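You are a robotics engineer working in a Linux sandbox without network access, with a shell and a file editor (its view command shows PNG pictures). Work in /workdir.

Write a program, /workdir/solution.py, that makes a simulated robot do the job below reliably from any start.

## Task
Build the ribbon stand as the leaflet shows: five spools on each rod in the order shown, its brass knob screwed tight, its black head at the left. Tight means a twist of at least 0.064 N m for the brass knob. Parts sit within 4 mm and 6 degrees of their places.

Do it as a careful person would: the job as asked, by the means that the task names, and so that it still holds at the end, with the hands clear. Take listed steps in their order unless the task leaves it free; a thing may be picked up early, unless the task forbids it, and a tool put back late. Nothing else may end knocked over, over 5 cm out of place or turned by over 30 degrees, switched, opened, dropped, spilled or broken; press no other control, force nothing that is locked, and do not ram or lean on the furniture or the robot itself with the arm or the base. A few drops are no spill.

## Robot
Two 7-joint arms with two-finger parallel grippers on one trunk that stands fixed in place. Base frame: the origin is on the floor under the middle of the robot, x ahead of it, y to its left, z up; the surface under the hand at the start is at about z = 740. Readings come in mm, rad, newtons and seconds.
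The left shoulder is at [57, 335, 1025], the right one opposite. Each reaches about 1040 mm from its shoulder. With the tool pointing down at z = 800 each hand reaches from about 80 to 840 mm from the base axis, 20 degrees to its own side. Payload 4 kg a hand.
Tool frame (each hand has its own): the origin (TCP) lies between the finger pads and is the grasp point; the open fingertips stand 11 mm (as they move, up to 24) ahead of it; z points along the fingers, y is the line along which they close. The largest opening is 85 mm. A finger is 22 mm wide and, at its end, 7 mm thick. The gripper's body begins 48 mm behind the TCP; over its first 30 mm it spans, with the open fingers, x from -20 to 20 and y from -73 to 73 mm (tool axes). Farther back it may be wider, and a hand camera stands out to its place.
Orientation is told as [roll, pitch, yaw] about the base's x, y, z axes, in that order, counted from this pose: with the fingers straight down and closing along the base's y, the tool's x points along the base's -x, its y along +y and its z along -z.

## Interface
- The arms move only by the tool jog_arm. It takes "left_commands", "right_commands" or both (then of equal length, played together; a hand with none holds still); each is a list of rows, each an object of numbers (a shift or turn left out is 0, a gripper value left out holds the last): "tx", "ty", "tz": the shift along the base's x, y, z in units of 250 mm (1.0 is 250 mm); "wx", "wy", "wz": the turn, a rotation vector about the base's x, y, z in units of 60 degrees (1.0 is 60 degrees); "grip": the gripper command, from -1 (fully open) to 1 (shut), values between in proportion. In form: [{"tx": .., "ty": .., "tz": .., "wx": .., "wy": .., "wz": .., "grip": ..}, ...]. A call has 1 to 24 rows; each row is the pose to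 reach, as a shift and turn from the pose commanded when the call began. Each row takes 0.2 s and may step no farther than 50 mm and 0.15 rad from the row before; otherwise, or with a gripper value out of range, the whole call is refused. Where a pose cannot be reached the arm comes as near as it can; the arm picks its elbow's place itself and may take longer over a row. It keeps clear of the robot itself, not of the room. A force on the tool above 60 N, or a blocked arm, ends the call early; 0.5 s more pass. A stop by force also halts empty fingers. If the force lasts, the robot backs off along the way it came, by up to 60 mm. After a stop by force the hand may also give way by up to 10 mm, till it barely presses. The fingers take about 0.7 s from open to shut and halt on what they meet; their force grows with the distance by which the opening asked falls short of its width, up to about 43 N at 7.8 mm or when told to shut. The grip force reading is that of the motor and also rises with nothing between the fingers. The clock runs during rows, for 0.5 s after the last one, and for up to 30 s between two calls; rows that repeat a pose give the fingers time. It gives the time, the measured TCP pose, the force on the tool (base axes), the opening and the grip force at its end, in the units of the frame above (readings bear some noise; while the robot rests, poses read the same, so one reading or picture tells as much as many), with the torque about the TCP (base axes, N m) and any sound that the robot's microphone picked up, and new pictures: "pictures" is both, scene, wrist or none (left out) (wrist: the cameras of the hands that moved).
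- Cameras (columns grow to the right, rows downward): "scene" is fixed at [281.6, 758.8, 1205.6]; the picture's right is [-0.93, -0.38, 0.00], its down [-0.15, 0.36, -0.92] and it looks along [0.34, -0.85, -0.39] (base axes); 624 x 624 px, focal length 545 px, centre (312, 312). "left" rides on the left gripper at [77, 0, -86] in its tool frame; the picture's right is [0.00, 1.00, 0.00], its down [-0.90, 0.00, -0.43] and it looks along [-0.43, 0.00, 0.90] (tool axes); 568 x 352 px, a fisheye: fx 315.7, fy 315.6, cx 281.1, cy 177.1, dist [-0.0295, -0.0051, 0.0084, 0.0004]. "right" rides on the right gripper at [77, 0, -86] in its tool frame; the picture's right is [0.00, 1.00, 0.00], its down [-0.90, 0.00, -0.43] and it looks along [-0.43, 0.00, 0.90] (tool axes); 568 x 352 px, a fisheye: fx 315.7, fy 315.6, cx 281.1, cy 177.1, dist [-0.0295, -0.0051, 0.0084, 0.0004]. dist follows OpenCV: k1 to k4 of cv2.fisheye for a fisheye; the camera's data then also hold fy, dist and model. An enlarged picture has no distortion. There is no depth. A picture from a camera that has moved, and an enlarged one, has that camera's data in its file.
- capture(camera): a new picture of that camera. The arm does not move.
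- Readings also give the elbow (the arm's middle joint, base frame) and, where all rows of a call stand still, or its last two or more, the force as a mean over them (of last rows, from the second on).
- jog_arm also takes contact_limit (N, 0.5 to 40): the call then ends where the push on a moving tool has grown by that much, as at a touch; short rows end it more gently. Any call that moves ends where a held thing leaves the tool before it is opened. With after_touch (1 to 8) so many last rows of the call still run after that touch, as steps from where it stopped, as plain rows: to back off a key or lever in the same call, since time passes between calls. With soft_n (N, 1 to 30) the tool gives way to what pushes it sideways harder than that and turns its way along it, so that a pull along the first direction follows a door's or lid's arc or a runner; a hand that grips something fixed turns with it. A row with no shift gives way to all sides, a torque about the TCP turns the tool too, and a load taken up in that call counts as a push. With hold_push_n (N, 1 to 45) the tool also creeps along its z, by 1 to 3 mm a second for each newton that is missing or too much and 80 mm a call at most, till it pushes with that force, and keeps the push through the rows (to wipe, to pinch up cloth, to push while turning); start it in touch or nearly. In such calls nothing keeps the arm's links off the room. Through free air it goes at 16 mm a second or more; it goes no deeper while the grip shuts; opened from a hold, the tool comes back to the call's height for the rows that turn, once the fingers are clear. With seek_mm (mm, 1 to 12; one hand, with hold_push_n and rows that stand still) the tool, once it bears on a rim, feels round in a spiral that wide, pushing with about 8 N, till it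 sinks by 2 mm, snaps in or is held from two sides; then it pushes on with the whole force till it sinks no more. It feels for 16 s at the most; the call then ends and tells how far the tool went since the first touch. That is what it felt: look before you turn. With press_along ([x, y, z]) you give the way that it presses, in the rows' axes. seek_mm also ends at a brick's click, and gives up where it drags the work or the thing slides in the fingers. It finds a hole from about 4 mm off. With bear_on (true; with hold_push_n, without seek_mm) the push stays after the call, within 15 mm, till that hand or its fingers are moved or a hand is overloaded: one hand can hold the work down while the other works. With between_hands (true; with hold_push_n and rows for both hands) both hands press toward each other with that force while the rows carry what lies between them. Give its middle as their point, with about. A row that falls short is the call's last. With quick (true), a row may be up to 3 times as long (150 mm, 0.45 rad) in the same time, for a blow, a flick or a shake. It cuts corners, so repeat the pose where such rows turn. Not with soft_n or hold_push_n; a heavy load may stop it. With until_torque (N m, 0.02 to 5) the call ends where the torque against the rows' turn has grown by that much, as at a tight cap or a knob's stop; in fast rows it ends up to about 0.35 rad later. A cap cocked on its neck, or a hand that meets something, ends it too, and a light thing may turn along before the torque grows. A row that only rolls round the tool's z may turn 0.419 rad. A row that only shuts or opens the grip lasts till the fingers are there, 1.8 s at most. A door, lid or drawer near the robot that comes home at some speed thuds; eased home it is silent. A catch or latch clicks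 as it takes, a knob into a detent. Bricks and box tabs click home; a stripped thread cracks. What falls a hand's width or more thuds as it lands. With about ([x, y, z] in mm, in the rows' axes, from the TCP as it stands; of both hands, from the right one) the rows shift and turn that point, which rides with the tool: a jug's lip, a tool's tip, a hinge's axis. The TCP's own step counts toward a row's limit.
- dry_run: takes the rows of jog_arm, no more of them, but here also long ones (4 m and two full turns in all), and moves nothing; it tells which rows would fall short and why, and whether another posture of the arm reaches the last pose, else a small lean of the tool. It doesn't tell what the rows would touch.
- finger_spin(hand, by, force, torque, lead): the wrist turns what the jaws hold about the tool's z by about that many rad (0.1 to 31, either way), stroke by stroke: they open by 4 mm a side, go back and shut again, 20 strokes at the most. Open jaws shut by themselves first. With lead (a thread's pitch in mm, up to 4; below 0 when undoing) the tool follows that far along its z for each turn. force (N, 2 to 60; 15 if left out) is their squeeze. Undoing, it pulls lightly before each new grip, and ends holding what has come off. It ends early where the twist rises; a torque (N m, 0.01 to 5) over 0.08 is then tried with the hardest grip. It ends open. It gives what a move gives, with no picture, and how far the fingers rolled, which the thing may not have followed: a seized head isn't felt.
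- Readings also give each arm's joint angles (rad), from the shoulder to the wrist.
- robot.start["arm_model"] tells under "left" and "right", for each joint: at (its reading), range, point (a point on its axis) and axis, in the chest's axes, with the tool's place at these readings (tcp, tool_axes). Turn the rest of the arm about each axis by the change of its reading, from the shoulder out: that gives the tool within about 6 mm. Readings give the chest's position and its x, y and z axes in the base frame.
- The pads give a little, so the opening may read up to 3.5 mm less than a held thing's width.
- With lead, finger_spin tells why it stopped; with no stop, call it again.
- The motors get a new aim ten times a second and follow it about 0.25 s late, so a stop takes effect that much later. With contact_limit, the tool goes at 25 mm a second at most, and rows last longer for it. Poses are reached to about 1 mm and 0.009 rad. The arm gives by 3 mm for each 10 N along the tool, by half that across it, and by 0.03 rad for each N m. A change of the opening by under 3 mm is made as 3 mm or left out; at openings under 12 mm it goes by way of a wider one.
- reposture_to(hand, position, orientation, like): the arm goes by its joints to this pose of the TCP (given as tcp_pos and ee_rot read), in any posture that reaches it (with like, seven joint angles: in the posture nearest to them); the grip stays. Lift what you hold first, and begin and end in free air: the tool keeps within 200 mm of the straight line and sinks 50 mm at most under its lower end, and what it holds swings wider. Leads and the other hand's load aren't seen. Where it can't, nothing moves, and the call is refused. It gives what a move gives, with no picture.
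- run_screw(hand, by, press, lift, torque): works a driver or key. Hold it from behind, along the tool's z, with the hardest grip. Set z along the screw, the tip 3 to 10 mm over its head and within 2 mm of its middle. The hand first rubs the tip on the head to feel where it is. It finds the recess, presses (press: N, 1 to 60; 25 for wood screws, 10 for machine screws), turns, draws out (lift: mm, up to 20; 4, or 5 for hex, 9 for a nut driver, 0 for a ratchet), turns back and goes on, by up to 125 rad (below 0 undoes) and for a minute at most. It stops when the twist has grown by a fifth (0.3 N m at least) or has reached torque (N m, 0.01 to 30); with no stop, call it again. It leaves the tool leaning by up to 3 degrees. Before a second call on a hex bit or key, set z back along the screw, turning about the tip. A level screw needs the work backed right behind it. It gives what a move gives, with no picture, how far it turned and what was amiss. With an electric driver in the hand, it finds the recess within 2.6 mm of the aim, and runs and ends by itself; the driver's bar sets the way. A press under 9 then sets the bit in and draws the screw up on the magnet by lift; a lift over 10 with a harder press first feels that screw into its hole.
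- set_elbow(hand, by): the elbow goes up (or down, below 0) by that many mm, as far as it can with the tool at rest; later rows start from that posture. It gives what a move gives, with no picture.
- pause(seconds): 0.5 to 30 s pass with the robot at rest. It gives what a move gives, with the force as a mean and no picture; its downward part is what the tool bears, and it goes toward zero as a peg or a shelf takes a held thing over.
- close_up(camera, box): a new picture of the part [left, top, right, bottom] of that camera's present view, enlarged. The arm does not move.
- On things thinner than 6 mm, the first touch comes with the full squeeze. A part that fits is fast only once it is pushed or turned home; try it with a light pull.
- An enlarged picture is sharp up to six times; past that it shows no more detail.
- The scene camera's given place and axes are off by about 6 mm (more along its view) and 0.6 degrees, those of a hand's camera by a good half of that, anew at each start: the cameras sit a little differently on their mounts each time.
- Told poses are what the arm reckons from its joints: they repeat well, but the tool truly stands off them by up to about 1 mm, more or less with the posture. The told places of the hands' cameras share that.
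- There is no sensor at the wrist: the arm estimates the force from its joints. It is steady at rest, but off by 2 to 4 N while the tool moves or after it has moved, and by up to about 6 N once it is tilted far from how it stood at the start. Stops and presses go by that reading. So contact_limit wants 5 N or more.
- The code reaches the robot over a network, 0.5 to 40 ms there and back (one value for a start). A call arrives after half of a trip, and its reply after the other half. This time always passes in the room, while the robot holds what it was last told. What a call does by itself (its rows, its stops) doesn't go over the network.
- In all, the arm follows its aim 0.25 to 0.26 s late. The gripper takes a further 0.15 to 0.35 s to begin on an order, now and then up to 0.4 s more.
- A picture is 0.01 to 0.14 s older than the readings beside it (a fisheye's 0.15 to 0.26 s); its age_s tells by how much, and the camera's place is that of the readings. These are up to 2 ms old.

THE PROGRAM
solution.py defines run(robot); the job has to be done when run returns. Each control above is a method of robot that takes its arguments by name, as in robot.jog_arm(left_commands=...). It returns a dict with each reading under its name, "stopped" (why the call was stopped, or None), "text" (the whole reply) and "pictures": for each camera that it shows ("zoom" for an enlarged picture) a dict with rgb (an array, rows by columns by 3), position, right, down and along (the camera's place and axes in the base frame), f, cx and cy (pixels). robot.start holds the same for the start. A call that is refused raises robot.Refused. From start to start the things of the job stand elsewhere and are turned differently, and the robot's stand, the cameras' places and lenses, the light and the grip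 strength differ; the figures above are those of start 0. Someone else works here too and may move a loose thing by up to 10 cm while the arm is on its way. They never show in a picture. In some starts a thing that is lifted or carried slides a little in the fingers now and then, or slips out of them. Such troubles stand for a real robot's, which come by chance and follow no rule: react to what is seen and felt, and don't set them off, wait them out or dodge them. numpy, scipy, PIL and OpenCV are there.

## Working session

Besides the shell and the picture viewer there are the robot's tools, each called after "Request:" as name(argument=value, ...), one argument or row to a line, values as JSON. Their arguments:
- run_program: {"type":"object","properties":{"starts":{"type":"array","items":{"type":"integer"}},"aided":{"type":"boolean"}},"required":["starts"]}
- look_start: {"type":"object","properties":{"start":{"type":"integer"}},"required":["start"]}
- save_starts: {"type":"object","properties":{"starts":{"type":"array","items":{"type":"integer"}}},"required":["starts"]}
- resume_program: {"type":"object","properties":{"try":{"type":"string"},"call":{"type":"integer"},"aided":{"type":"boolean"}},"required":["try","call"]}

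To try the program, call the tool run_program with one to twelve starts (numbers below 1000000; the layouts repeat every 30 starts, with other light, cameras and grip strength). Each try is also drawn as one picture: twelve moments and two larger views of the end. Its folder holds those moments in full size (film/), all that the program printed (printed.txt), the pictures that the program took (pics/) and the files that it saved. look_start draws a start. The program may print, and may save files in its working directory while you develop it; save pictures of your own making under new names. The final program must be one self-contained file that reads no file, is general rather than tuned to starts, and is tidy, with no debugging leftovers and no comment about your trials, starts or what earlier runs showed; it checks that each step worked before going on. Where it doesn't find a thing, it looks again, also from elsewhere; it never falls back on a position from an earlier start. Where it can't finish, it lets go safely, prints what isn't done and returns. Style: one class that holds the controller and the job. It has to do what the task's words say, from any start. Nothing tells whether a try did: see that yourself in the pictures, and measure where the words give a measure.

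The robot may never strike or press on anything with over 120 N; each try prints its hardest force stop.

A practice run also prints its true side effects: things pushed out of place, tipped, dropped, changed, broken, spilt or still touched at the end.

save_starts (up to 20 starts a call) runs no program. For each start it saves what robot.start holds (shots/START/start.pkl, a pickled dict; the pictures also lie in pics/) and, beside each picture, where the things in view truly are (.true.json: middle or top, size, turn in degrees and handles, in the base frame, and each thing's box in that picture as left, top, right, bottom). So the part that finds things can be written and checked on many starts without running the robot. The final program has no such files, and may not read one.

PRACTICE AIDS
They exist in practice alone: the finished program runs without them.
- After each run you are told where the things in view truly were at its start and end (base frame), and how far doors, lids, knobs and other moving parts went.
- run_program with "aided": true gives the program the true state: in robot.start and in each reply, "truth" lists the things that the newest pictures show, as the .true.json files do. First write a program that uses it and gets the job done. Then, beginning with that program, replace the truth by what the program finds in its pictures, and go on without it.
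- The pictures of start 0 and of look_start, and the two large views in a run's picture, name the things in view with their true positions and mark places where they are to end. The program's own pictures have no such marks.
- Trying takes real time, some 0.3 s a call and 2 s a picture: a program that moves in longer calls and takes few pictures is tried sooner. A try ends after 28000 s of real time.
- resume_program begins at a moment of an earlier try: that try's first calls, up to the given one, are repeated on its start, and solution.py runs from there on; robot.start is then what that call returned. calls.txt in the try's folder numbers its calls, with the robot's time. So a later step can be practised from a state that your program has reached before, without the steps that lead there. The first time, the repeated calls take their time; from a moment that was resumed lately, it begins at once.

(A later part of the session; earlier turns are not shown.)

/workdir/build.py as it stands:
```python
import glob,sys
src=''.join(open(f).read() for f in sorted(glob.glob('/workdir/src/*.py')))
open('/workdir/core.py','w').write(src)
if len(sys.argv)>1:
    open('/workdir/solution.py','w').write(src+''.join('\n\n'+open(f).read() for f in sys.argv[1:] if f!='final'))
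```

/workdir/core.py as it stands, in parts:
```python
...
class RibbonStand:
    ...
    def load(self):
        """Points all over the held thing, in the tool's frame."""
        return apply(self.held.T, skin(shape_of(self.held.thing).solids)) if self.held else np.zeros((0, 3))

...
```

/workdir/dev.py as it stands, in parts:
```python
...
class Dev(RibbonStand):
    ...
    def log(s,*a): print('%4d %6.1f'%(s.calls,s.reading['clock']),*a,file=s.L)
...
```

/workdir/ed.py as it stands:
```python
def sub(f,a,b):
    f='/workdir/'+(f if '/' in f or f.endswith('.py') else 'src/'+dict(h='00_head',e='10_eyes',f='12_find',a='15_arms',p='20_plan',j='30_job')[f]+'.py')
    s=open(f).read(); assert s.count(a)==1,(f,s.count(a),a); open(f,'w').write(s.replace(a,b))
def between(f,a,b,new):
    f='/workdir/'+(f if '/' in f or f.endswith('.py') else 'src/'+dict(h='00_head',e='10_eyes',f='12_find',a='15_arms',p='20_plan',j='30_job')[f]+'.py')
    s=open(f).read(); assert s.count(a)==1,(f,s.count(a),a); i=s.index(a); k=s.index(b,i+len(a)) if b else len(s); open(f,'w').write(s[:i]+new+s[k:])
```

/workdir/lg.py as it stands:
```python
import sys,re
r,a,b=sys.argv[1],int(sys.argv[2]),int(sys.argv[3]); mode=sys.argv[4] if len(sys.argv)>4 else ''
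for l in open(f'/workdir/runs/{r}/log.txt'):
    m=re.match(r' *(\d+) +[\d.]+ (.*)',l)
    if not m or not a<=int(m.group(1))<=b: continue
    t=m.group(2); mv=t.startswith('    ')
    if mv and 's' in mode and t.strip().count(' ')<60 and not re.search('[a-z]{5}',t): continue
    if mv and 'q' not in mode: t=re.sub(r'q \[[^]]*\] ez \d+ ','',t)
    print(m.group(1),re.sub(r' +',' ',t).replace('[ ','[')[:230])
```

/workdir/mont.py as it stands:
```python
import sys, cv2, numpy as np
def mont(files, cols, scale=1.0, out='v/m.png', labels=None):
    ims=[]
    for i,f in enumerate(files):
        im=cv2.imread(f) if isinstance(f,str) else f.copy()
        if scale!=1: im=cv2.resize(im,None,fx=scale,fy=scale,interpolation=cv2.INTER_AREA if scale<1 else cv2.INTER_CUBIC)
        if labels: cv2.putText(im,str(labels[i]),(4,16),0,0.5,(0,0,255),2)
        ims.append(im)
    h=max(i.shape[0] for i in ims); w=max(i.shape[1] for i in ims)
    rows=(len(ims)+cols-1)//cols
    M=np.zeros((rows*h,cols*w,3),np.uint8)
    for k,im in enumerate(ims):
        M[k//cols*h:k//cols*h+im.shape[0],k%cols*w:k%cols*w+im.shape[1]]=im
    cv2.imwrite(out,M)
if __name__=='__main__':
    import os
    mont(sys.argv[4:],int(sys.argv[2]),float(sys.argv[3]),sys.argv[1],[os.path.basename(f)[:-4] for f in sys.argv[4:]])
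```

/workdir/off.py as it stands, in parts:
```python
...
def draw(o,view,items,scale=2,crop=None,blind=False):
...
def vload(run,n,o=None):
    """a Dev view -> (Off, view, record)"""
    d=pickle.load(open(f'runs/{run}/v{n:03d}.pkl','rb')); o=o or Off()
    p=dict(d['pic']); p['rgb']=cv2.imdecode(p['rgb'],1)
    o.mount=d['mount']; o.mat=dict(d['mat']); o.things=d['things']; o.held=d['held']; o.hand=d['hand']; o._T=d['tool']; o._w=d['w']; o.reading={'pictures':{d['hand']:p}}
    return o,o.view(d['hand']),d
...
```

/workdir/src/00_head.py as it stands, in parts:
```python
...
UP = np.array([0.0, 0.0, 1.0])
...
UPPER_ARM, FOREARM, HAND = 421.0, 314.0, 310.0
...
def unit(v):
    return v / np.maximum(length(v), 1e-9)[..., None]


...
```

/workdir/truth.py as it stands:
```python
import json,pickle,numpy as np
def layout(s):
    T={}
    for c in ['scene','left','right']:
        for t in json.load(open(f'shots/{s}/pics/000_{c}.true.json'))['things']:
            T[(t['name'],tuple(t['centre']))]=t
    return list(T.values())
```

Request:
run_program(
  starts=[2,4,10,13],
  aided=true,
)

```text
start 2: the program ran to its end; ended at 267 s after 103 calls; force stops 0; side effects: none; picture: runs/025_start2/film.png
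truly, at the start (base frame, mm): stand base middle [705.0, 27.0, 749.0], turned -65.0 degrees; side panel middle [752.0, 270.0, 815.0], turned -68.0 degrees; side panel middle [775.0, 215.0, 815.0], turned -68.0 degrees; spool rod middle [511.0, 153.0, 816.0], turned -124.0 degrees; red ribbon spool middle [761.0, -277.0, 751.0], turned -87.0 degrees; orange ribbon spool middle [723.0, -181.0, 751.0], turned 82.0 degrees; yellow ribbon spool middle [497.0, -233.0, 751.0], turned -99.0 degrees; green ribbon spool middle [631.0, -158.0, 751.0], turned -152.0 degrees; teal ribbon spool middle [549.0, -418.0, 751.0], turned 37.0 degrees; spool rod middle [458.0, 223.0, 816.0], turned -134.0 degrees; black ribbon spool middle [624.0, -252.0, 751.0], turned -104.0 degrees; blue ribbon spool middle [513.0, -37.0, 751.0], turned -160.0 degrees; purple ribbon spool middle [690.0, 371.0, 751.0], turned 75.0 degrees; pink ribbon spool middle [640.0, -367.0, 751.0], turned 115.0 degrees; white ribbon spool middle [858.0, -323.0, 751.0], turned 77.0 degrees; brass knob middle [604.0, 184.0, 754.0], turned 51.0 degrees
truly, at the end (base frame, mm): stand base middle [705.0, 27.0, 749.0], turned -65.0 degrees; side panel middle [769.0, 276.0, 816.0], turned -68.0 degrees; side panel middle [885.0, 216.0, 804.0], turned -68.0 degrees; spool rod middle [511.0, 153.0, 816.0], turned -124.0 degrees; red ribbon spool middle [764.0, -277.0, 767.0], turned 156.0 degrees; orange ribbon spool middle [723.0, -181.0, 751.0], turned 82.0 degrees; yellow ribbon spool middle [501.0, -239.0, 751.0], turned -106.0 degrees; green ribbon spool middle [631.0, -158.0, 751.0], turned -152.0 degrees; teal ribbon spool middle [549.0, -418.0, 751.0], turned 37.0 degrees; spool rod middle [458.0, 223.0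, 816.0], turned -134.0 degrees; black ribbon spool middle [626.0, -251.0, 767.0], turned 15.0 degrees; blue ribbon spool middle [513.0, -37.0, 751.0], turned -160.0 degrees; purple ribbon spool middle [690.0, 371.0, 751.0], turned 75.0 degrees; pink ribbon spool middle [640.0, -367.0, 751.0], turned 115.0 degrees; white ribbon spool middle [860.0, -323.0, 766.0], turned -47.0 degrees; brass knob middle [471.0, 260.0, 754.0], turned 41.0 degrees
white from [ 869. -316.  770.] -> [860.0, -323.0, 766.0] tilt 90 views [9, 10]
black from [ 628. -263.  770.] -> [626.0, -251.0, 767.0] tilt 90 views [12, 13, 14]
red from [ 768. -268.  770.] -> [764.0, -277.0, 767.0] tilt 90 views [16, 17, 18]
yellow from [ 499. -233.  901.] -> [501.0, -239.0, 751.0] tilt 0 views [20, 21, 22]
knob from [604. 184. 911.] -> [471.0, 260.0, 754.0] tilt 180 views [24, 25, 26]
knob from [581. 320. 781.] -> [471.0, 260.0, 754.0] tilt 180 views [28, 29, 30]
panel from [726. 151. 823.] -> [752.0, 270.0, 815.0] tilt 0 views [32, 33, 34]
96 the panel slipped out of the fingers
EXC Setback('the panel slipped out of the fingers')

start 4: the program ran to its end; ended at 181 s after 69 calls; force stops 0; side effects: none; picture: runs/025_start4/film.png
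truly, at the start (base frame, mm): stand base middle [595.0, 8.0, 749.0], turned 148.0 degrees; side panel middle [712.0, 268.0, 815.0], turned -94.0 degrees; side panel middle [708.0, 208.0, 815.0], turned -94.0 degrees; spool rod middle [513.0, 206.0, 816.0], turned 71.0 degrees; red ribbon spool middle [674.0, -309.0, 751.0], turned -40.0 degrees; orange ribbon spool middle [717.0, -201.0, 751.0], turned -68.0 degrees; yellow ribbon spool middle [403.0, -236.0, 751.0], turned -162.0 degrees; green ribbon spool middle [572.0, -182.0, 751.0], turned 176.0 degrees; teal ribbon spool middle [474.0, -363.0, 751.0], turned 30.0 degrees; spool rod middle [588.0, 217.0, 816.0], turned -67.0 degrees; black ribbon spool middle [533.0, -260.0, 751.0], turned -99.0 degrees; blue ribbon spool middle [418.0, -131.0, 751.0], turned -59.0 degrees; purple ribbon spool middle [869.0, 243.0, 751.0], turned 163.0 degrees; pink ribbon spool middle [554.0, -365.0, 751.0], turned 3.0 degrees; white ribbon spool middle [673.0, -420.0, 751.0], turned 5.0 degrees; brass knob middle [451.0, 375.0, 754.0], turned -8.0 degrees
truly, at the end (base frame, mm): stand base middle [595.0, 8.0, 749.0], turned 148.0 degrees; side panel middle [712.0, 268.0, 815.0], turned -94.0 degrees; side panel middle [708.0, 208.0, 815.0], turned -94.0 degrees; spool rod middle [513.0, 206.0, 816.0], turned 71.0 degrees; red ribbon spool middle [680.0, -309.0, 767.0], turned -177.0 degrees; orange ribbon spool middle [717.0, -201.0, 751.0], turned -68.0 degrees; yellow ribbon spool middle [406.0, -252.0, 751.0], turned -169.0 degrees; green ribbon spool middle [572.0, -182.0, 751.0], turned 176.0 degrees; teal ribbon spool middle [474.0, -363.0, 751.0], turned 30.0 degrees; spool rod middle [588.0, 217.0, 816.0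], turned -67.0 degrees; black ribbon spool middle [533.0, -261.0, 767.0], turned -136.0 degrees; blue ribbon spool middle [418.0, -131.0, 751.0], turned -59.0 degrees; purple ribbon spool middle [869.0, 243.0, 751.0], turned 163.0 degrees; pink ribbon spool middle [554.0, -365.0, 751.0], turned 3.0 degrees; white ribbon spool middle [678.0, -418.0, 767.0], turned -155.0 degrees; brass knob middle [451.0, 375.0, 754.0], turned -8.0 degrees
white from [ 677. -430.  770.] -> [678.0, -418.0, 767.0] tilt 90 views [9, 10, 11]
black from [ 525. -252.  770.] -> [533.0, -261.0, 767.0] tilt 90 views [13, 14, 15]
red from [ 674. -321.  770.] -> [680.0, -309.0, 767.0] tilt 90 views [17, 18, 19]
yellow from [ 403. -237.  901.] -> [406.0, -252.0, 751.0] tilt 0 views [21, 22, 23]
knob from [523. 291. 911.] -> [451.0, 375.0, 754.0] tilt 0 views [25, 26]
EXC AttributeError("'NoneType' object has no attribute 'thing'")

start 10: the program ran to its end; ended at 262 s after 103 calls; force stops 0; side effects: none; picture: runs/025_start10/film.png
truly, at the start (base frame, mm): stand base middle [496.0, -118.0, 749.0], turned -7.0 degrees; side panel middle [748.0, -28.0, 815.0], turned -101.0 degrees; side panel middle [736.0, -87.0, 815.0], turned -101.0 degrees; spool rod middle [563.0, 47.0, 816.0], turned -165.0 degrees; red ribbon spool middle [670.0, -420.0, 751.0], turned -90.0 degrees; orange ribbon spool middle [696.0, -283.0, 751.0], turned 73.0 degrees; yellow ribbon spool middle [491.0, -386.0, 751.0], turned 123.0 degrees; green ribbon spool middle [590.0, -273.0, 751.0], turned -113.0 degrees; teal ribbon spool middle [423.0, -521.0, 751.0], turned 159.0 degrees; spool rod middle [404.0, 90.0, 816.0], turned -161.0 degrees; black ribbon spool middle [576.0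, -415.0, 751.0], turned -89.0 degrees; blue ribbon spool middle [431.0, -255.0, 751.0], turned 84.0 degrees; purple ribbon spool middle [696.0, 146.0, 751.0], turned 89.0 degrees; pink ribbon spool middle [536.0, -532.0, 751.0], turned -57.0 degrees; white ribbon spool middle [744.0, -494.0, 751.0], turned -91.0 degrees; brass knob middle [460.0, 298.0, 754.0], turned 111.0 degrees
truly, at the end (base frame, mm): stand base middle [496.0, -118.0, 749.0], turned -7.0 degrees; side panel middle [586.0, 2.0, 805.0], turned -8.0 degrees; side panel middle [751.0, -131.0, 804.0], turned -99.0 degrees; spool rod middle [563.0, 47.0, 816.0], turned -165.0 degrees; red ribbon spool middle [669.0, -422.0, 767.0], turned 46.0 degrees; orange ribbon spool middle [696.0, -283.0, 751.0], turned 73.0 degrees; yellow ribbon spool middle [492.0, -387.0, 751.0], turned 128.0 degrees; green ribbon spool middle [590.0, -273.0, 751.0], turned -113.0 degrees; teal ribbon spool middle [423.0, -521.0, 751.0], turned 159.0 degrees; spool rod middle [404.0, 90.0, 816.0], turned -161.0 degrees; black ribbon spool middle [574.0, -414.0, 767.0], turned -27.0 degrees; blue ribbon spool middle [431.0, -255.0, 751.0], turned 84.0 degrees; purple ribbon spool middle [696.0, 146.0, 751.0], turned 89.0 degrees; pink ribbon spool middle [536.0, -532.0, 751.0], turned -57.0 degrees; white ribbon spool middle [744.0, -493.0, 767.0], turned 10.0 degrees; brass knob middle [434.0, 414.0, 754.0], turned -163.0 degrees
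white from [ 747. -505.  770.] -> [744.0, -493.0, 767.0] tilt 90 views [9, 10, 11]
black from [ 572. -425.  770.] -> [574.0, -414.0, 767.0] tilt 90 views [13, 14, 15]
red from [ 679. -428.  770.] -> [669.0, -422.0, 767.0] tilt 90 views [17, 18, 19]
yellow from [ 492. -386.  901.] -> [492.0, -387.0, 751.0] tilt 0 views [21, 22]
knob from [459. 298. 911.] -> [434.0, 414.0, 754.0] tilt 82 views [24, 25]
knob from [577. 328. 781.] -> [434.0, 414.0, 754.0] tilt 82 views [27, 28]
panel from [583. -98. 823.] -> [751.0, -131.0, 804.0] tilt 90 views [30, 31, 32]
panel from [ 569. -127.  808.] -> [586.0, 2.0, 805.0] tilt 91 views [34, 35, 36]

start 13: the program ran to its end; ended at 271 s after 106 calls; force stops 0; side effects: rack side is still touched; picture: runs/025_start13/film.png
truly, at the start (base frame, mm): stand base middle [611.0, -96.0, 749.0], turned -168.0 degrees; side panel middle [698.0, 239.0, 815.0], turned -116.0 degrees; side panel middle [672.0, 185.0, 815.0], turned -116.0 degrees; spool rod middle [563.0, 78.0, 816.0], turned -55.0 degrees; red ribbon spool middle [780.0, -347.0, 751.0], turned -100.0 degrees; orange ribbon spool middle [715.0, -251.0, 751.0], turned -80.0 degrees; yellow ribbon spool middle [478.0, -398.0, 751.0], turned 88.0 degrees; green ribbon spool middle [618.0, -239.0, 751.0], turned -96.0 degrees; teal ribbon spool middle [476.0, -500.0, 751.0], turned 29.0 degrees; spool rod middle [634.0, 44.0, 816.0], turned 118.0 degrees; black ribbon spool middle [619.0, -361.0, 751.0], turned -116.0 degrees; blue ribbon spool middle [524.0, -250.0, 751.0], turned 104.0 degrees; purple ribbon spool middle [711.0, 354.0, 751.0], turned 23.0 degrees; pink ribbon spool middle [583.0, -467.0, 751.0], turned -135.0 degrees;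 white ribbon spool middle [764.0, -462.0, 751.0], turned -107.0 degrees; brass knob middle [530.0, 184.0, 754.0], turned 63.0 degrees
truly, at the end (base frame, mm): stand base middle [611.0, -96.0, 749.0], turned -168.0 degrees; side panel middle [805.0, 15.0, 804.0], turned -124.0 degrees; side panel middle [546.0, -94.0, 872.0], turned -165.0 degrees; spool rod middle [563.0, 78.0, 816.0], turned -55.0 degrees; red ribbon spool middle [779.0, -347.0, 767.0], turned 157.0 degrees; orange ribbon spool middle [715.0, -251.0, 751.0], turned -80.0 degrees; yellow ribbon spool middle [478.0, -406.0, 751.0], turned 79.0 degrees; green ribbon spool middle [618.0, -239.0, 751.0], turned -96.0 degrees; teal ribbon spool middle [476.0, -500.0, 751.0], turned 29.0 degrees; spool rod middle [634.0, 44.0, 816.0], turned 118.0 degrees; black ribbon spool middle [621.0, -361.0, 767.0], turned 157.0 degrees; blue ribbon spool middle [524.0, -250.0, 751.0], turned 104.0 degrees; purple ribbon spool middle [711.0, 354.0, 751.0], turned 23.0 degrees; pink ribbon spool middle [583.0, -467.0, 751.0], turned -135.0 degrees; white ribbon spool middle [765.0, -461.0, 767.0], turned 108.0 degrees; brass knob middle [418.0, 278.0, 754.0], turned -22.0 degrees
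white from [ 775. -459.  770.] -> [765.0, -461.0, 767.0] tilt 90 views [9, 10, 11]
black from [ 623. -351.  770.] -> [621.0, -361.0, 767.0] tilt 90 views [13, 14, 15]
red from [ 784. -337.  770.] -> [779.0, -347.0, 767.0] tilt 90 views [17, 18, 19]
yellow from [ 478. -398.  901.] -> [478.0, -406.0, 751.0] tilt 0 views [21, 22]
knob from [530. 184. 911.] -> [418.0, 278.0, 754.0] tilt 180 views [24, 25]
knob from [558. 359. 781.] -> [418.0, 278.0, 754.0] tilt 180 views [27, 28]
panel from [687.  79. 822.] -> [672.0, 185.0, 815.0] tilt 0 views [30, 31, 32]
98 the robot refused a move (it found no way there; nothing moved)
EXC Setback('the robot refused a move (it found no way there; nothing moved)')
```

```bash
cd /workdir; python3 lg.py 025_start2 84 104 | cut -c1-260; python3 lg.py 025_start13 92 100 q | cut -c1-260; cat > t15.py <<'EOF'
from off import *
import sys
ims=[]
for a in sys.argv[1:]:
    run,ns=a.split(':')
    for n in ns.split(','):
        o,v,d=vload(run,int(n)); im=draw(o,v,[],scale=1); cv2.putText(im,run[4:]+':'+n,(5,20),0,.6,(0,0,255),2); ims.append(im)
cv2.imwrite('v/a.png',np.vstack([np.hstack(ims[k:k+3]+[0*ims[0]]*(3-len(ims[k:k+3]))) for k in range(0,len(ims),3)]))
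EOF
python3 t15.py 025_start10:9,13,17,24,25,30,31,34,35 025_start2:24,25,32
```

```text
84  l n4 err [-0.5 0. 0. ] [-2 -1 0] p [788 219 899] F [-4.0, 2.1, 0.2] Tz -0.19 w 8.7 
85  l n5 err [0. 0.7 -0.1] [1 0 0] p [739 157 914] F [-4.8, 1.5, -0.1] Tz -0.13 w 8.7 
86  l n1 err [0. 0. 0.1] [0 0 2] p [739 157 914] F [-4.7, 1.4, 0.6] Tz -0.12 w 30.4 
87  l n1 err [0.6 -0.1 -1.1] [0 1 -1] p [719 148 932] F [-5.3, -0.7, 2.9] Tz 0.01 w 30.4 
87  lose panel [726. 151. 822.]
87 > look_at .
88  l n15 err [-0.4 -0.7 -0.2] [0 0 6] p [652 353 970] F [-2.5, 1.4, -0.8] Tz 0.2 w 85.2 
89  l p [652 355 970] F [-2.5, 0.2, 1.3] Tz 0.28 w 85.2 left hand out of reach, approached as far as the arm can: row 1
90  l n15 err [0.2 -0.9 1.1] [-2 1 -4] p [640 204 971] F [-2.1, 1.5, 1.8] Tz -0.2 w 85.2 
91  l p [640 204 970] F [-3.2, 1.3, 0.3] Tz -0.19 w 85.2 left hand out of reach, approached as far as the arm can: row 1
92  l n11 err [-0.5 0.5 0.1] [-2 0 2] p [732 274 970] F [-2.2, 0.5, 0.8] Tz -0.08 w 85.2 
92 DROP panel from [726. 151. 823.] -> [752.0, 270.0, 815.0] tilt 0 views [32, 33, 34]
92 > take panel left cost 0.92 tilt 50
93  l n13 err [0.2 -0.6 -0.2] [5 0 2] p [724 258 891] F [-3.8, 1.9, 1.1] Tz -0.22 w 29.4 
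93  confirm v35 panel +0 share0 0.91 max 0.91 [-0.3 -0.6 0. ] TRUTH [0.1 -0.4 0.5] yaw -67.7 -68.0 tilt 0.0 0
94  l n6 err [-0.2 -0.5 0.4] [-4 2 2] p [766 275 853] F [-5.6, 1.3, 0.5] Tz -0.32 w 29.4 
95  l n1 err [-0.1 0.1 0.1] [1 0 2] p [766 275 854] F [-5.9, 1.4, 0.4] Tz -0.31 w 9.3 
96  l n4 err [0.4 -0.4 -0.1] [-1 0 -2] p [766 274 898] F [-5.4, 0.6, 0.9] Tz -0.06 w 0.0 stopped in row 4 (left hand): the held thing left the tool; the commanded pose is now the measured one
96  lose panel [753. 269. 762.]
96 SETBACK the panel slipped out of the fingers
96 Traceback (most recent call last):
92  l n7 err [-0.2 -0.3 0.1] [0 0 -2] p [685 179 853] q [-0.2 0.9 -0.8 1.4 -2.3 -0.8 2.8] ez 1284 F [-0.4, 0.5, -0.1] Tz -0.01 w 30.1 
93  l n1 err [0. 0. 0.1] [0 0 0] p [685 179 853] q [-0.2 0.9 -0.8 1.4 -2.3 -0.8 2.8] ez 1284 F [-0.5, 0.7, 0.0] Tz 0.0 w 9.3 
94  l n4 err [0.4 -0.1 0. ] [1 2 0] p [686 178 898] q [-0.2 0.9 -0.9 1.4 -2.4 -0.9 2.8] ez 1301 F [0.5, 0.0, -2.0] Tz 0.01 w 9.3 
95  l n16 err [24.6 52.6 122.7] [17 9 162] p [567 -72 1022] q [0.2 1.3 -2.1 1.1 -1.5 -1.8 3.1] ez 1130 F [1.2, 0.9, -1.0] Tz -0.01 w 8.7 left hand out of reach, approached as far as the arm can: row 11 (row 11: joint 7 at its end (1 
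96  l p [567 -72 1023] q [0.2 1.3 -2.1 1.1 -1.6 -1.8 3.1] ez 1144 F [0.5, 0.8, -1.2] Tz 0.03 w 8.7 left hand out of reach, approached as far as the arm can: row 1
97  l n6 err [6.9 15.7 -0.1] [2 3 53] p [549 -109 899] q [0.2 1.5 -1.9 1.2 -1.5 -1.6 3.1] ez 1070 F [0.7, 0.0, -1.5] Tz -0.1 w 8.7 left hand out of reach, approached as far as the arm can: row 5 (row 5: joint 7 at its end (1 is at th
97 > start_afresh .
98  l n5 err [0.4 1.1 -160.3] [0 2 6] p [550 -108 910] q [0.2 1.5 -2. 1.2 -1.5 -1.6 3.1] ez 1067 F [1.3, 0.3, -2.8] Tz -0.09 w 8.7 left hand out of reach, approached as far as the arm can: row 1 (row 1: joint 7 at its end (1 is at th
98 SETBACK the robot refused a move (it found no way there; nothing moved)
98 Traceback (most recent call last):
```

View /workdir/v/a.png

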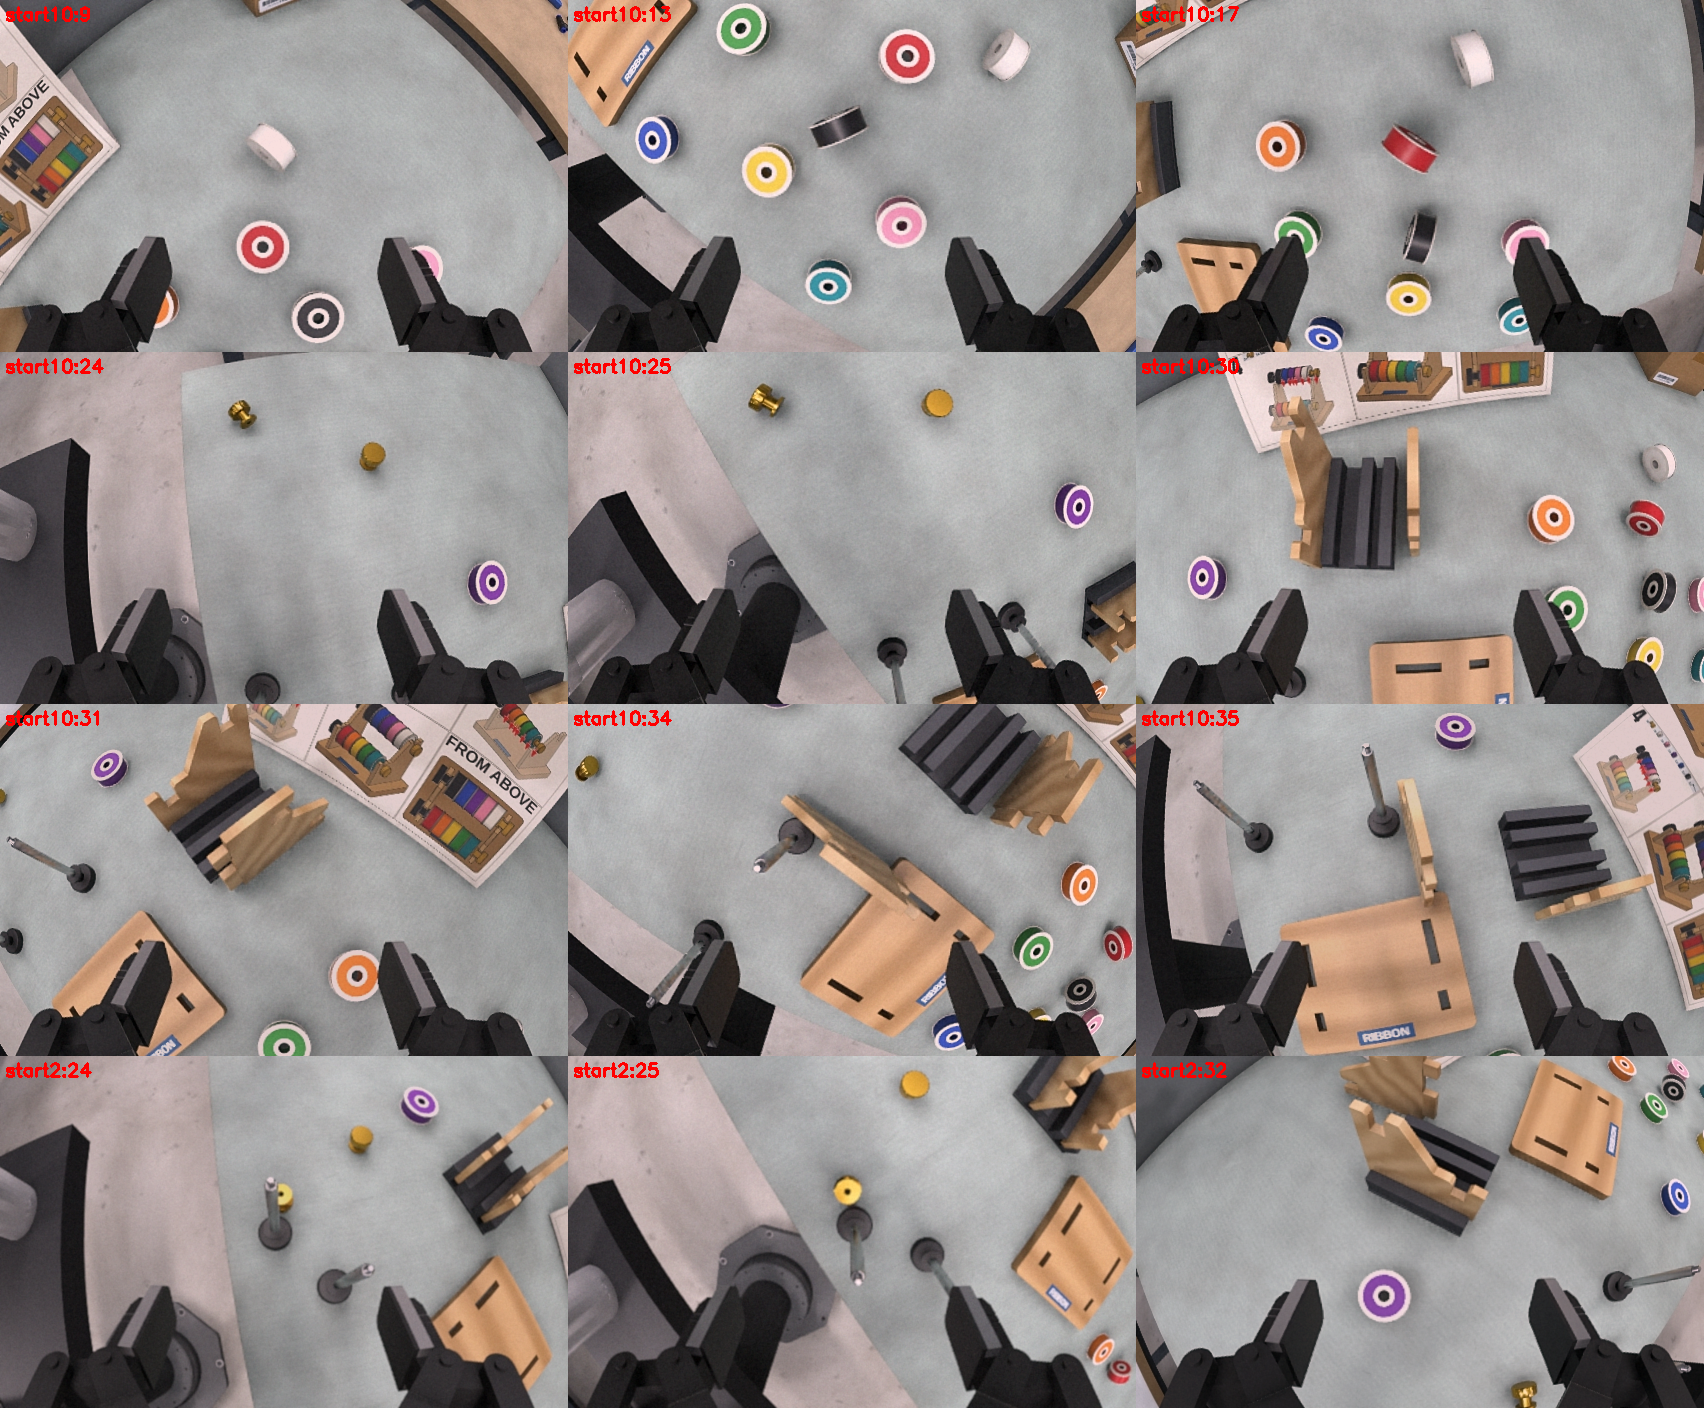

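```bash
cd /workdir; python3 lg.py 025_start13 56 92 q | grep -v confirm | sed 's/F \[.*w /w /; s/err \[[^]]*\] \[[^]]*\]//' | cut -c1-150; grep -h "joint 7 at its end" runs/025_start13/log.txt | head -2 | cut -c150-500; python3 - <<'EOF'
import pickle
s=pickle.load(open('shots/0/start.pkl','rb'))
for j in s['arm_model']['left']['joints'] if 'joints' in s['arm_model']['left'] else s['arm_model']['left'].items(): print(j)
print(s['arm_model']['left'].keys())
EOF
cat kin0.py | head -40
```

```text
56  l n1  p [530 184 767] q [0.4 0.8 0.2 1.7 -0.2 0.7 0.2] ez 1320 w 27.6 
57  l n4  p [530 184 812] q [0.5 0.7 0.2 1.7 -0.2 0.8 0.2] ez 1343 w 27.6 
58  l n7  p [522 187 936] q [0.5 0.3 0.2 1.9 -0.2 0.6 0.2] ez 1420 w 27.6 
59  l n1  p [522 187 936] q [0.5 0.3 0.2 1.9 -0.2 0.6 0.2] ez 1421 w 45.3 heard: thud
60  l n1  p [514 190 966] q [0.5 0.3 0.3 1.9 -0.2 0.7 0.2] ez 1428 w 45.3 
60  lose knob [530. 184. 911.]
60 > look_at .
61  l n11  p [479 521 1010] q [-0.1 0.3 0.5 1.7 -0.3 1.1 0.7] ez 1426 w 45.3 
62  r n22  p [418 147 970] q [0.2 0.6 -0.7 1.7 -0.2 0.5 1. ] ez 1369 w 85.2 
63  r n10  p [408 261 970] q [1. 0.9 -0.1 0.8 0.1 1.3 -0. ] ez 1299 w 85.2 
63 DROP knob from [530. 184. 911.] -> [418.0, 278.0, 754.0] tilt 180 views [24, 25]
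63 > take knob left cost 0.23 tilt 0
64  r n23  p [480 -519 1010] q [-0.2 0.3 0.4 1.7 -0.2 1.1 0.6] ez 1427 w 85.2 
65  l n13  p [559 359 812] q [0.2 0.7 0.5 1.6 -0.4 0.8 0. ] ez 1332 w 45.3 
66  l n5  p [558 359 766] q [0.2 0.8 0.4 1.7 -0.4 0.7 0.1] ez 1309 w 45.3 
67  l n1  p [558 359 767] q [0.2 0.8 0.4 1.7 -0.4 0.7 0.1] ez 1310 w 27.3 
68  l n4  p [559 359 812] q [0.2 0.7 0.4 1.6 -0.4 0.8 0. ] ez 1333 w 27.3 
69  l n11  p [538 352 797] q [0.3 0.9 0.1 2.5 -0.5 -1. -0.2] ez 1299 w 27.3 
70  l n1  p [538 352 798] q [0.3 0.9 0.1 2.5 -0.5 -1. -0.2] ez 1299 w 45.3 
71  l n1  p [517 344 815] q [-0.1 0.9 -0.5 2.5 -0.7 -1.3 0.2] ez 1295 w 45.3 
71  lose knob [558. 359. 781.]
71 > look_at .
72  l n13  p [479 520 1010] q [-1.3 0.7 -1.5 1.6 -2.4 -1.3 2.9] ez 1341 w 45.3 
73  r n22  p [418 148 970] q [0.4 0.5 -0.4 1.7 -0.6 0.6 1.4] ez 1387 w 85.2 
74  r n10  p [408 261 970] q [1.2 0.9 0.3 0.8 -0.3 1.3 0.1] ez 1295 w 85.2 
74 DROP knob from [558. 359. 781.] -> [418.0, 278.0, 754.0] tilt 180 views [27, 28]
74 > take panel left cost 1.39 tilt 40
75  r n23  p [479 -521 1010] q [0.1 0.3 0.8 1.7 -0.4 1.1 0.8] ez 1419 w 85.2 
76  l p [480 520 1010] q [-1.3 0.6 -1.3 1.6 -2.6 -1.2 3.1] ez 1379 w 1
77  l n15  p [676 250 899] q [-0.6 0.9 -1. 1.8 -1.7 -0.4 2.3] ez 1303 w 30.1 
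78  l n7  p [710 233 853] q [-0.5 1. -0.9 1.7 -1.5 -0.4 2.2] ez 1268 w 30.1 
79  l n1  p [710 233 853] q [-0.5 1. -0.9 1.7 -1.5 -0.4 2.2] ez 1268 w 9.3 
80  l n4  p [711 234 898] q [-0.6 0.9 -1. 1.7 -1.7 -0.4 2.4] ez 1284 w 8.7 
81  l n12  p [700 72 914] q [-0.2 0.9 -0.9 1.6 -1.7 -0.6 2.1] ez 1298 w 8.7 
82  l n1  p [700 72 914] q [-0.2 0.9 -0.9 1.6 -1.7 -0.6 2.1] ez 1298 w 29.4 
83  l n1  p [683 80 936] q [-0.2 0.8 -1. 1.7 -1.7 -0.6 2.1] ez 1317 w 29.4 
83  lose panel [687. 78. 823.]
83 > look_at .
84  l n11  p [559 57 969] q [0.3 0.6 -0.8 1.8 -1.8 -1.1 1.3] ez 1375 w 85.2 
85  l n15  p [620 187 970] q [-0.6 1.6 -2.1 1.7 -1.6 -1.5 3.1] ez 1035 w 12: joint 7 at its end (1 is
86  l p [620 187 970] q [-0.6 1.6 -2.1 1.7 -1.6 -1.5 3.1] ez 1036 w 1
87  l n4  p [620 187 970] q [-0.5 1.6 -2.3 1.7 -1.5 -1.6 3.1] ez 998 w 1: joint 7 at its end (1 is at 
88  l p [620 187 970] q [-0.6 1.6 -2.2 1.7 -1.5 -1.5 3.1] ez 1014 w 1
89  l n10  p [667 86 970] q [-0. 1.3 -1.8 1. -1.6 -1.8 2.5] ez 1155 w 85.2 
89 DROP panel from [687. 79. 822.] -> [672.0, 185.0, 815.0] tilt 0 views [30, 31, 32]
89 > take panel left cost 0.24 tilt 20
90  l p [667 86 970] q [0.2 0.8 -0.4 1. -2.8 -1.2 2.9] ez 1320 w 1
91  l n8  p [667 188 909] q [-0.3 0.8 -0.9 1.5 -2.4 -0.8 2.8] ez 1316 w 30.1 
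92  l n7  p [685 179 853] q [-0.2 0.9 -0.8 1.4 -2.3 -0.8 2.8] ez 1284 w 30.1 
.2 left hand out of reach, approached as far as the arm can: row 12 (row 12: joint 7 at its end (1 is at the shoulder); short by 5.0 mm and 0.052 rad)
2 left hand out of reach, approached as far as the arm can: row 1 (row 1: joint 7 at its end (1 is at the shoulder); short by 5.0 mm and 0.052 rad)
('at', [-0.49969, 0.61052, -1.24861, 1.46084, 0.57823, 1.48004, 2.39773])
('range', [[-3.05433, 3.05433], [-2.19911, 2.19911], [-3.05433, 3.05433], [0.03491, 2.53073], [-3.05433, 3.05433], [-2.04204, 2.04204], [-3.05433, 3.05433]])
('point', [[60.0, 330.0, -128.4], [57.4, 334.7, 0.0], [160.2, 398.1, 172.4], [262.7, 451.8, 348.2], [412.2, 307.2, 332.8], [489.7, 235.7, 323.2], [489.7, 235.6, 155.8]])
('axis', [[0.0, 0.0, -1.0], [-0.4792, 0.8777, 0.0], [0.5032, 0.2747, 0.8194], [0.5304, 0.6504, -0.5438], [0.7334, -0.6738, -0.0905], [0.6766, 0.7364, 0.0007], [0.0005, 0.0004, -1.0]])
('slides', [False, False, False, False, False, False, False])
('tcp', [489.8, 235.7, 13.7])
('tool_axes', [[-1.0, -0.0008, -0.0005], [-0.0008, 1.0, 0.0004], [0.0005, 0.0004, -1.0]])
dict_keys(['at', 'range', 'point', 'axis', 'slides', 'tcp', 'tool_axes'])
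class Arm:
    def __init__(s,model,chest_p,chest_R,side):
        s.at=np.array(model['at']); s.lim=np.array(model['range']); s.side=side
        A=np.array(chest_R,float).T
        s.pt=np.array(model['point'])@A.T+chest_p; s.ax=np.array(model['axis'])@A.T
        s.ax/=np.linalg.norm(s.ax,axis=1)[:,None]
        s.tcp=A@np.array(model['tcp'])+chest_p; s.R=A@np.array(model['tool_axes']).T
        s.K=np.array([np.cross(np.eye(3),a) for a in s.ax]); s.K2=s.K@s.K
    def fk(s,q):
        d=q-s.at; M=np.eye(3)+np.sin(d)[:,None,None]*s.K+(1-np.cos(d))[:,None,None]*s.K2
        R=np.eye(3); t=np.zeros(3); P=np.empty((7,3)); A=np.empty((7,3))
        for i in range(7):
            P[i]=R@s.pt[i]+t; A[i]=R@s.ax[i]
            R=R@M[i]; t=P[i]-R@s.pt[i]
        return R@s.tcp+t,R@s.R,P,A
    def ik(s,p,R,q,rest=None,it=60):
        q=np.array(q,float)
        for k in range(it):
            pp,RR,P,A=s.fk(q)
            e=np.r_[(p-pp)/300,lg(R@RR.T)]
            J=np.vstack([np.cross(A,pp-P).T/300,A.T])
            Ji=J.T@np.linalg.inv(J@J.T+1e-3*np.eye(6))
            dq=Ji@e
            if rest is not None and k<it-12: dq+=0.3*(np.eye(7)-Ji@J)@(rest-q)
            q=np.clip(q+dq/max(1,np.abs(dq).max()/0.4),s.lim[:,0]+.05,s.lim[:,1]-.05)
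            if np.abs(dq).max()<1e-4: break
        return q,np.linalg.norm(e)
def mkarms(st):
    return {h:Arm(st['arm_model'][h],np.array(st['chest position']),st['chest axes'],h) for h in('left','right')}
REST=np.array([0,0.5,0,1.4,0,1.2,0])
def repost(b,h,p,R,q=None):
    p=np.array(p,float); a=b.arms[h]
    if q is None:
        q,e=a.ik(p,R,REST,REST*[1,1,1,1,1,1,1])
        print('ik',np.round(q,2),round(e,4))
    rot=Rot.from_matrix(R@R0.T).as_euler('xyz')
    r=b.take(b.r.reposture_to(hand=h,position=[float(x) for x in p],orientation=[float(x) for x in rot],like=[float(x) for x in q]))
    b.cmd[h]=(p,R); b.show(h,'repost'); return r
def settle(b,h,n=2):
    p,R=b.cmd[h]
```

```bash
cd /workdir; cat > qs.py <<'EOF'
import re,sys,glob,numpy as np
for f in sorted(sum([glob.glob(f'runs/{a}*/log.txt') for a in sys.argv[1:]],[])):
    Q=np.array([[float(x) for x in m.split()] for m in re.findall(r' q \[([^]]*)\]',open(f).read())])
    if len(Q): print(f[5:-8],'min',Q.min(0),'max',Q.max(0),'neg6',[(q[4],q[5]) for q in Q[Q[:,5]<0].tolist()][:6])
EOF
python3 qs.py 020 021 024; python3 - <<'EOF'
from ed import *
between('p','        bend = np.arccos(','    @staticmethod\n    def room','''        bend = np.arccos(np.clip((forearm * tools[..., :3, 2]).sum(-1), -1, 1))
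        dip = (unit(forearm * forearm[..., 2:] - UP) * tools[..., :3, 2]).sum(-1)
        elbow_out = ((wrist - FOREARM * forearm)[..., :2] * unit(wrist[..., :2])).sum(-1)
        return np.max([(reach - 560) / 165, (480 - reach) / 170, (240 - elbow_out) / 150, (bend - 1.3) / 0.6,
                       (0.8 - bend) / 0.9, (0.4 - dip) / 0.45, np.abs(twist) / 2.8, (250 - wrist[..., 0]) / 130], axis=0)

''')
EOF
python3 t9.py 0 1 2 3 4 5 6 7 8 9 > /tmp/a.txt 2>&1 & sleep 2; python3 t9.py 10 11 12 13 14 15 16 17 18 19; wait; cat /tmp/a.txt
```

```text
020_start1 min [-0.6  0.2 -1.1  1.2 -0.5  0.6 -1.7] max [1.8 0.9 1.1 1.8 0.7 1.3 1.5] neg6 []
020_start10 min [-1.3  0.2 -2.1  0.9 -3.1 -2.1 -2.3] max [1.7 1.9 1.2 2.2 0.5 1.5 3.1] neg6 [(-0.5, -0.1), (-0.5, -0.1), (-0.3, -0.1), (-0.3, -0.1), (-0.3, -0.1), (-0.4, -0.1)]
020_start12 min [-1.5  0.2 -1.2  0.5 -1.5  0.  -1.9] max [1.5 1.2 1.3 2.1 0.5 1.8 2.6] neg6 []
020_start7 min [-1.1  0.2 -1.4  0.9 -0.7  0.1 -2.1] max [1.8 1.2 1.2 2.1 0.9 1.5 2.6] neg6 []
021_start13 min [-0.4  0.2 -0.6  1.3 -0.1  0.6 -1. ] max [0.6 0.6 0.1 1.7 0.6 1.4 1.2] neg6 []
021_start17 min [-0.3  0.2 -1.   0.6 -0.9  0.5 -2.3] max [1.  1.1 1.1 2.  0.8 1.6 2.4] neg6 []
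021_start18 min [-0.7  0.2 -1.   1.2 -0.3  0.8 -1.6] max [1.7 0.9 0.8 1.8 0.4 1.4 1.4] neg6 []
024_start0 min [-1.2  0.2 -1.2  0.9 -1.  -0.6 -2.8] max [1.4 1.2 1.4 2.1 1.4 1.6 2.7] neg6 [(0.7, -0.5), (0.7, -0.5), (0.7, -0.5), (0.8, -0.4), (0.8, -0.6), (0.7, -0.6)]
024_start12 min [-1.4  0.2 -1.1  0.9 -1.5 -0.  -2.6] max [1.7 1.2 1.5 2.2 1.3 1.5 3.1] neg6 []
024_start16 min [-0.9  0.2 -1.3  0.6 -1.7  0.1 -2.3] max [1.7 1.4 1.6 2.  0.8 1.6 2.7] neg6 []
024_start7 min [-1.3  0.2 -1.4  1.1 -1.6 -0.  -2.2] max [1.7 1.2 1.5 2.1 0.9 1.5 3.1] neg6 []
10 r1.4 r0.7 | r r r r r l l0.9 | r r r r r l l0.6  t3
11 l1.4 r1.3 | r r r r r l l1.0 | r r l r r l l0.6  t3
12 l0.8 l0.1 | l r r r r l l1.2 | l r l r r l l1.1  t3
13 l1.3 l0.2 | r r r r r l l1.0 | r r l r r l l0.9  t3
14 r2.5 [base l 144 0] l1.1 | l l l r r l l0.7 | l l l r r l l0.6  t4
15 r1.3 r1.0 | r r l l r l l1.1 | r r l r r l l0.5  t3
16 [base l 0 80] r1.9 [base r 50 80] l0.9 | r r r r r l l0.7 | r r r r r l r0.9  t6
17 r1.5 l1.3 | r r r r r l l0.8 | l r l r r l l0.4  t3
18 r1.5 r0.9 | r r r r r l r1.0 | r r l r r l l0.5  t3
19 [base l 60 20] l1.4 l0.4 | r r r r r l l1.0 | r r l r r l l0.9  t3
 0 l1.1 l1.4 | r r r r r l l0.9 | l l l r r l r0.9  t3
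 1 [base r 72 60] l1.4 l0.8 | r r r r r l r1.7 | r l l r r l l1.4  t5
 2 l0.9 l1.1 | r r r r r l r0.8 | r r l r r l r0.9  t3
 3 r2.5 [base l 0 60] l1.0 | r r r r r l r1.3 | r r l r r l r0.7  t4
 4 l1.7 l0.5 | r r r r l l r1.9 | r r l l r l r1.0  t2
 5 l1.8 r2.3 | r r r r r l r1.1 | r r l r r l l0.6  t3
 6 l1.9 l0.4 | r r r r l l r1.4 | r r l l r l r1.3  t4
 7 l1.0 l0.5 | r r r r r l l0.9 | r r l r r l l0.6  t3
 8 r2.3 l1.9 | r r r r r l r1.1 | r r l r r l r0.5  t3
 9 r1.2 r0.6 | r l l l l l l1.7 | [rod r 163 0] r r l l l l l0.6  t6
```

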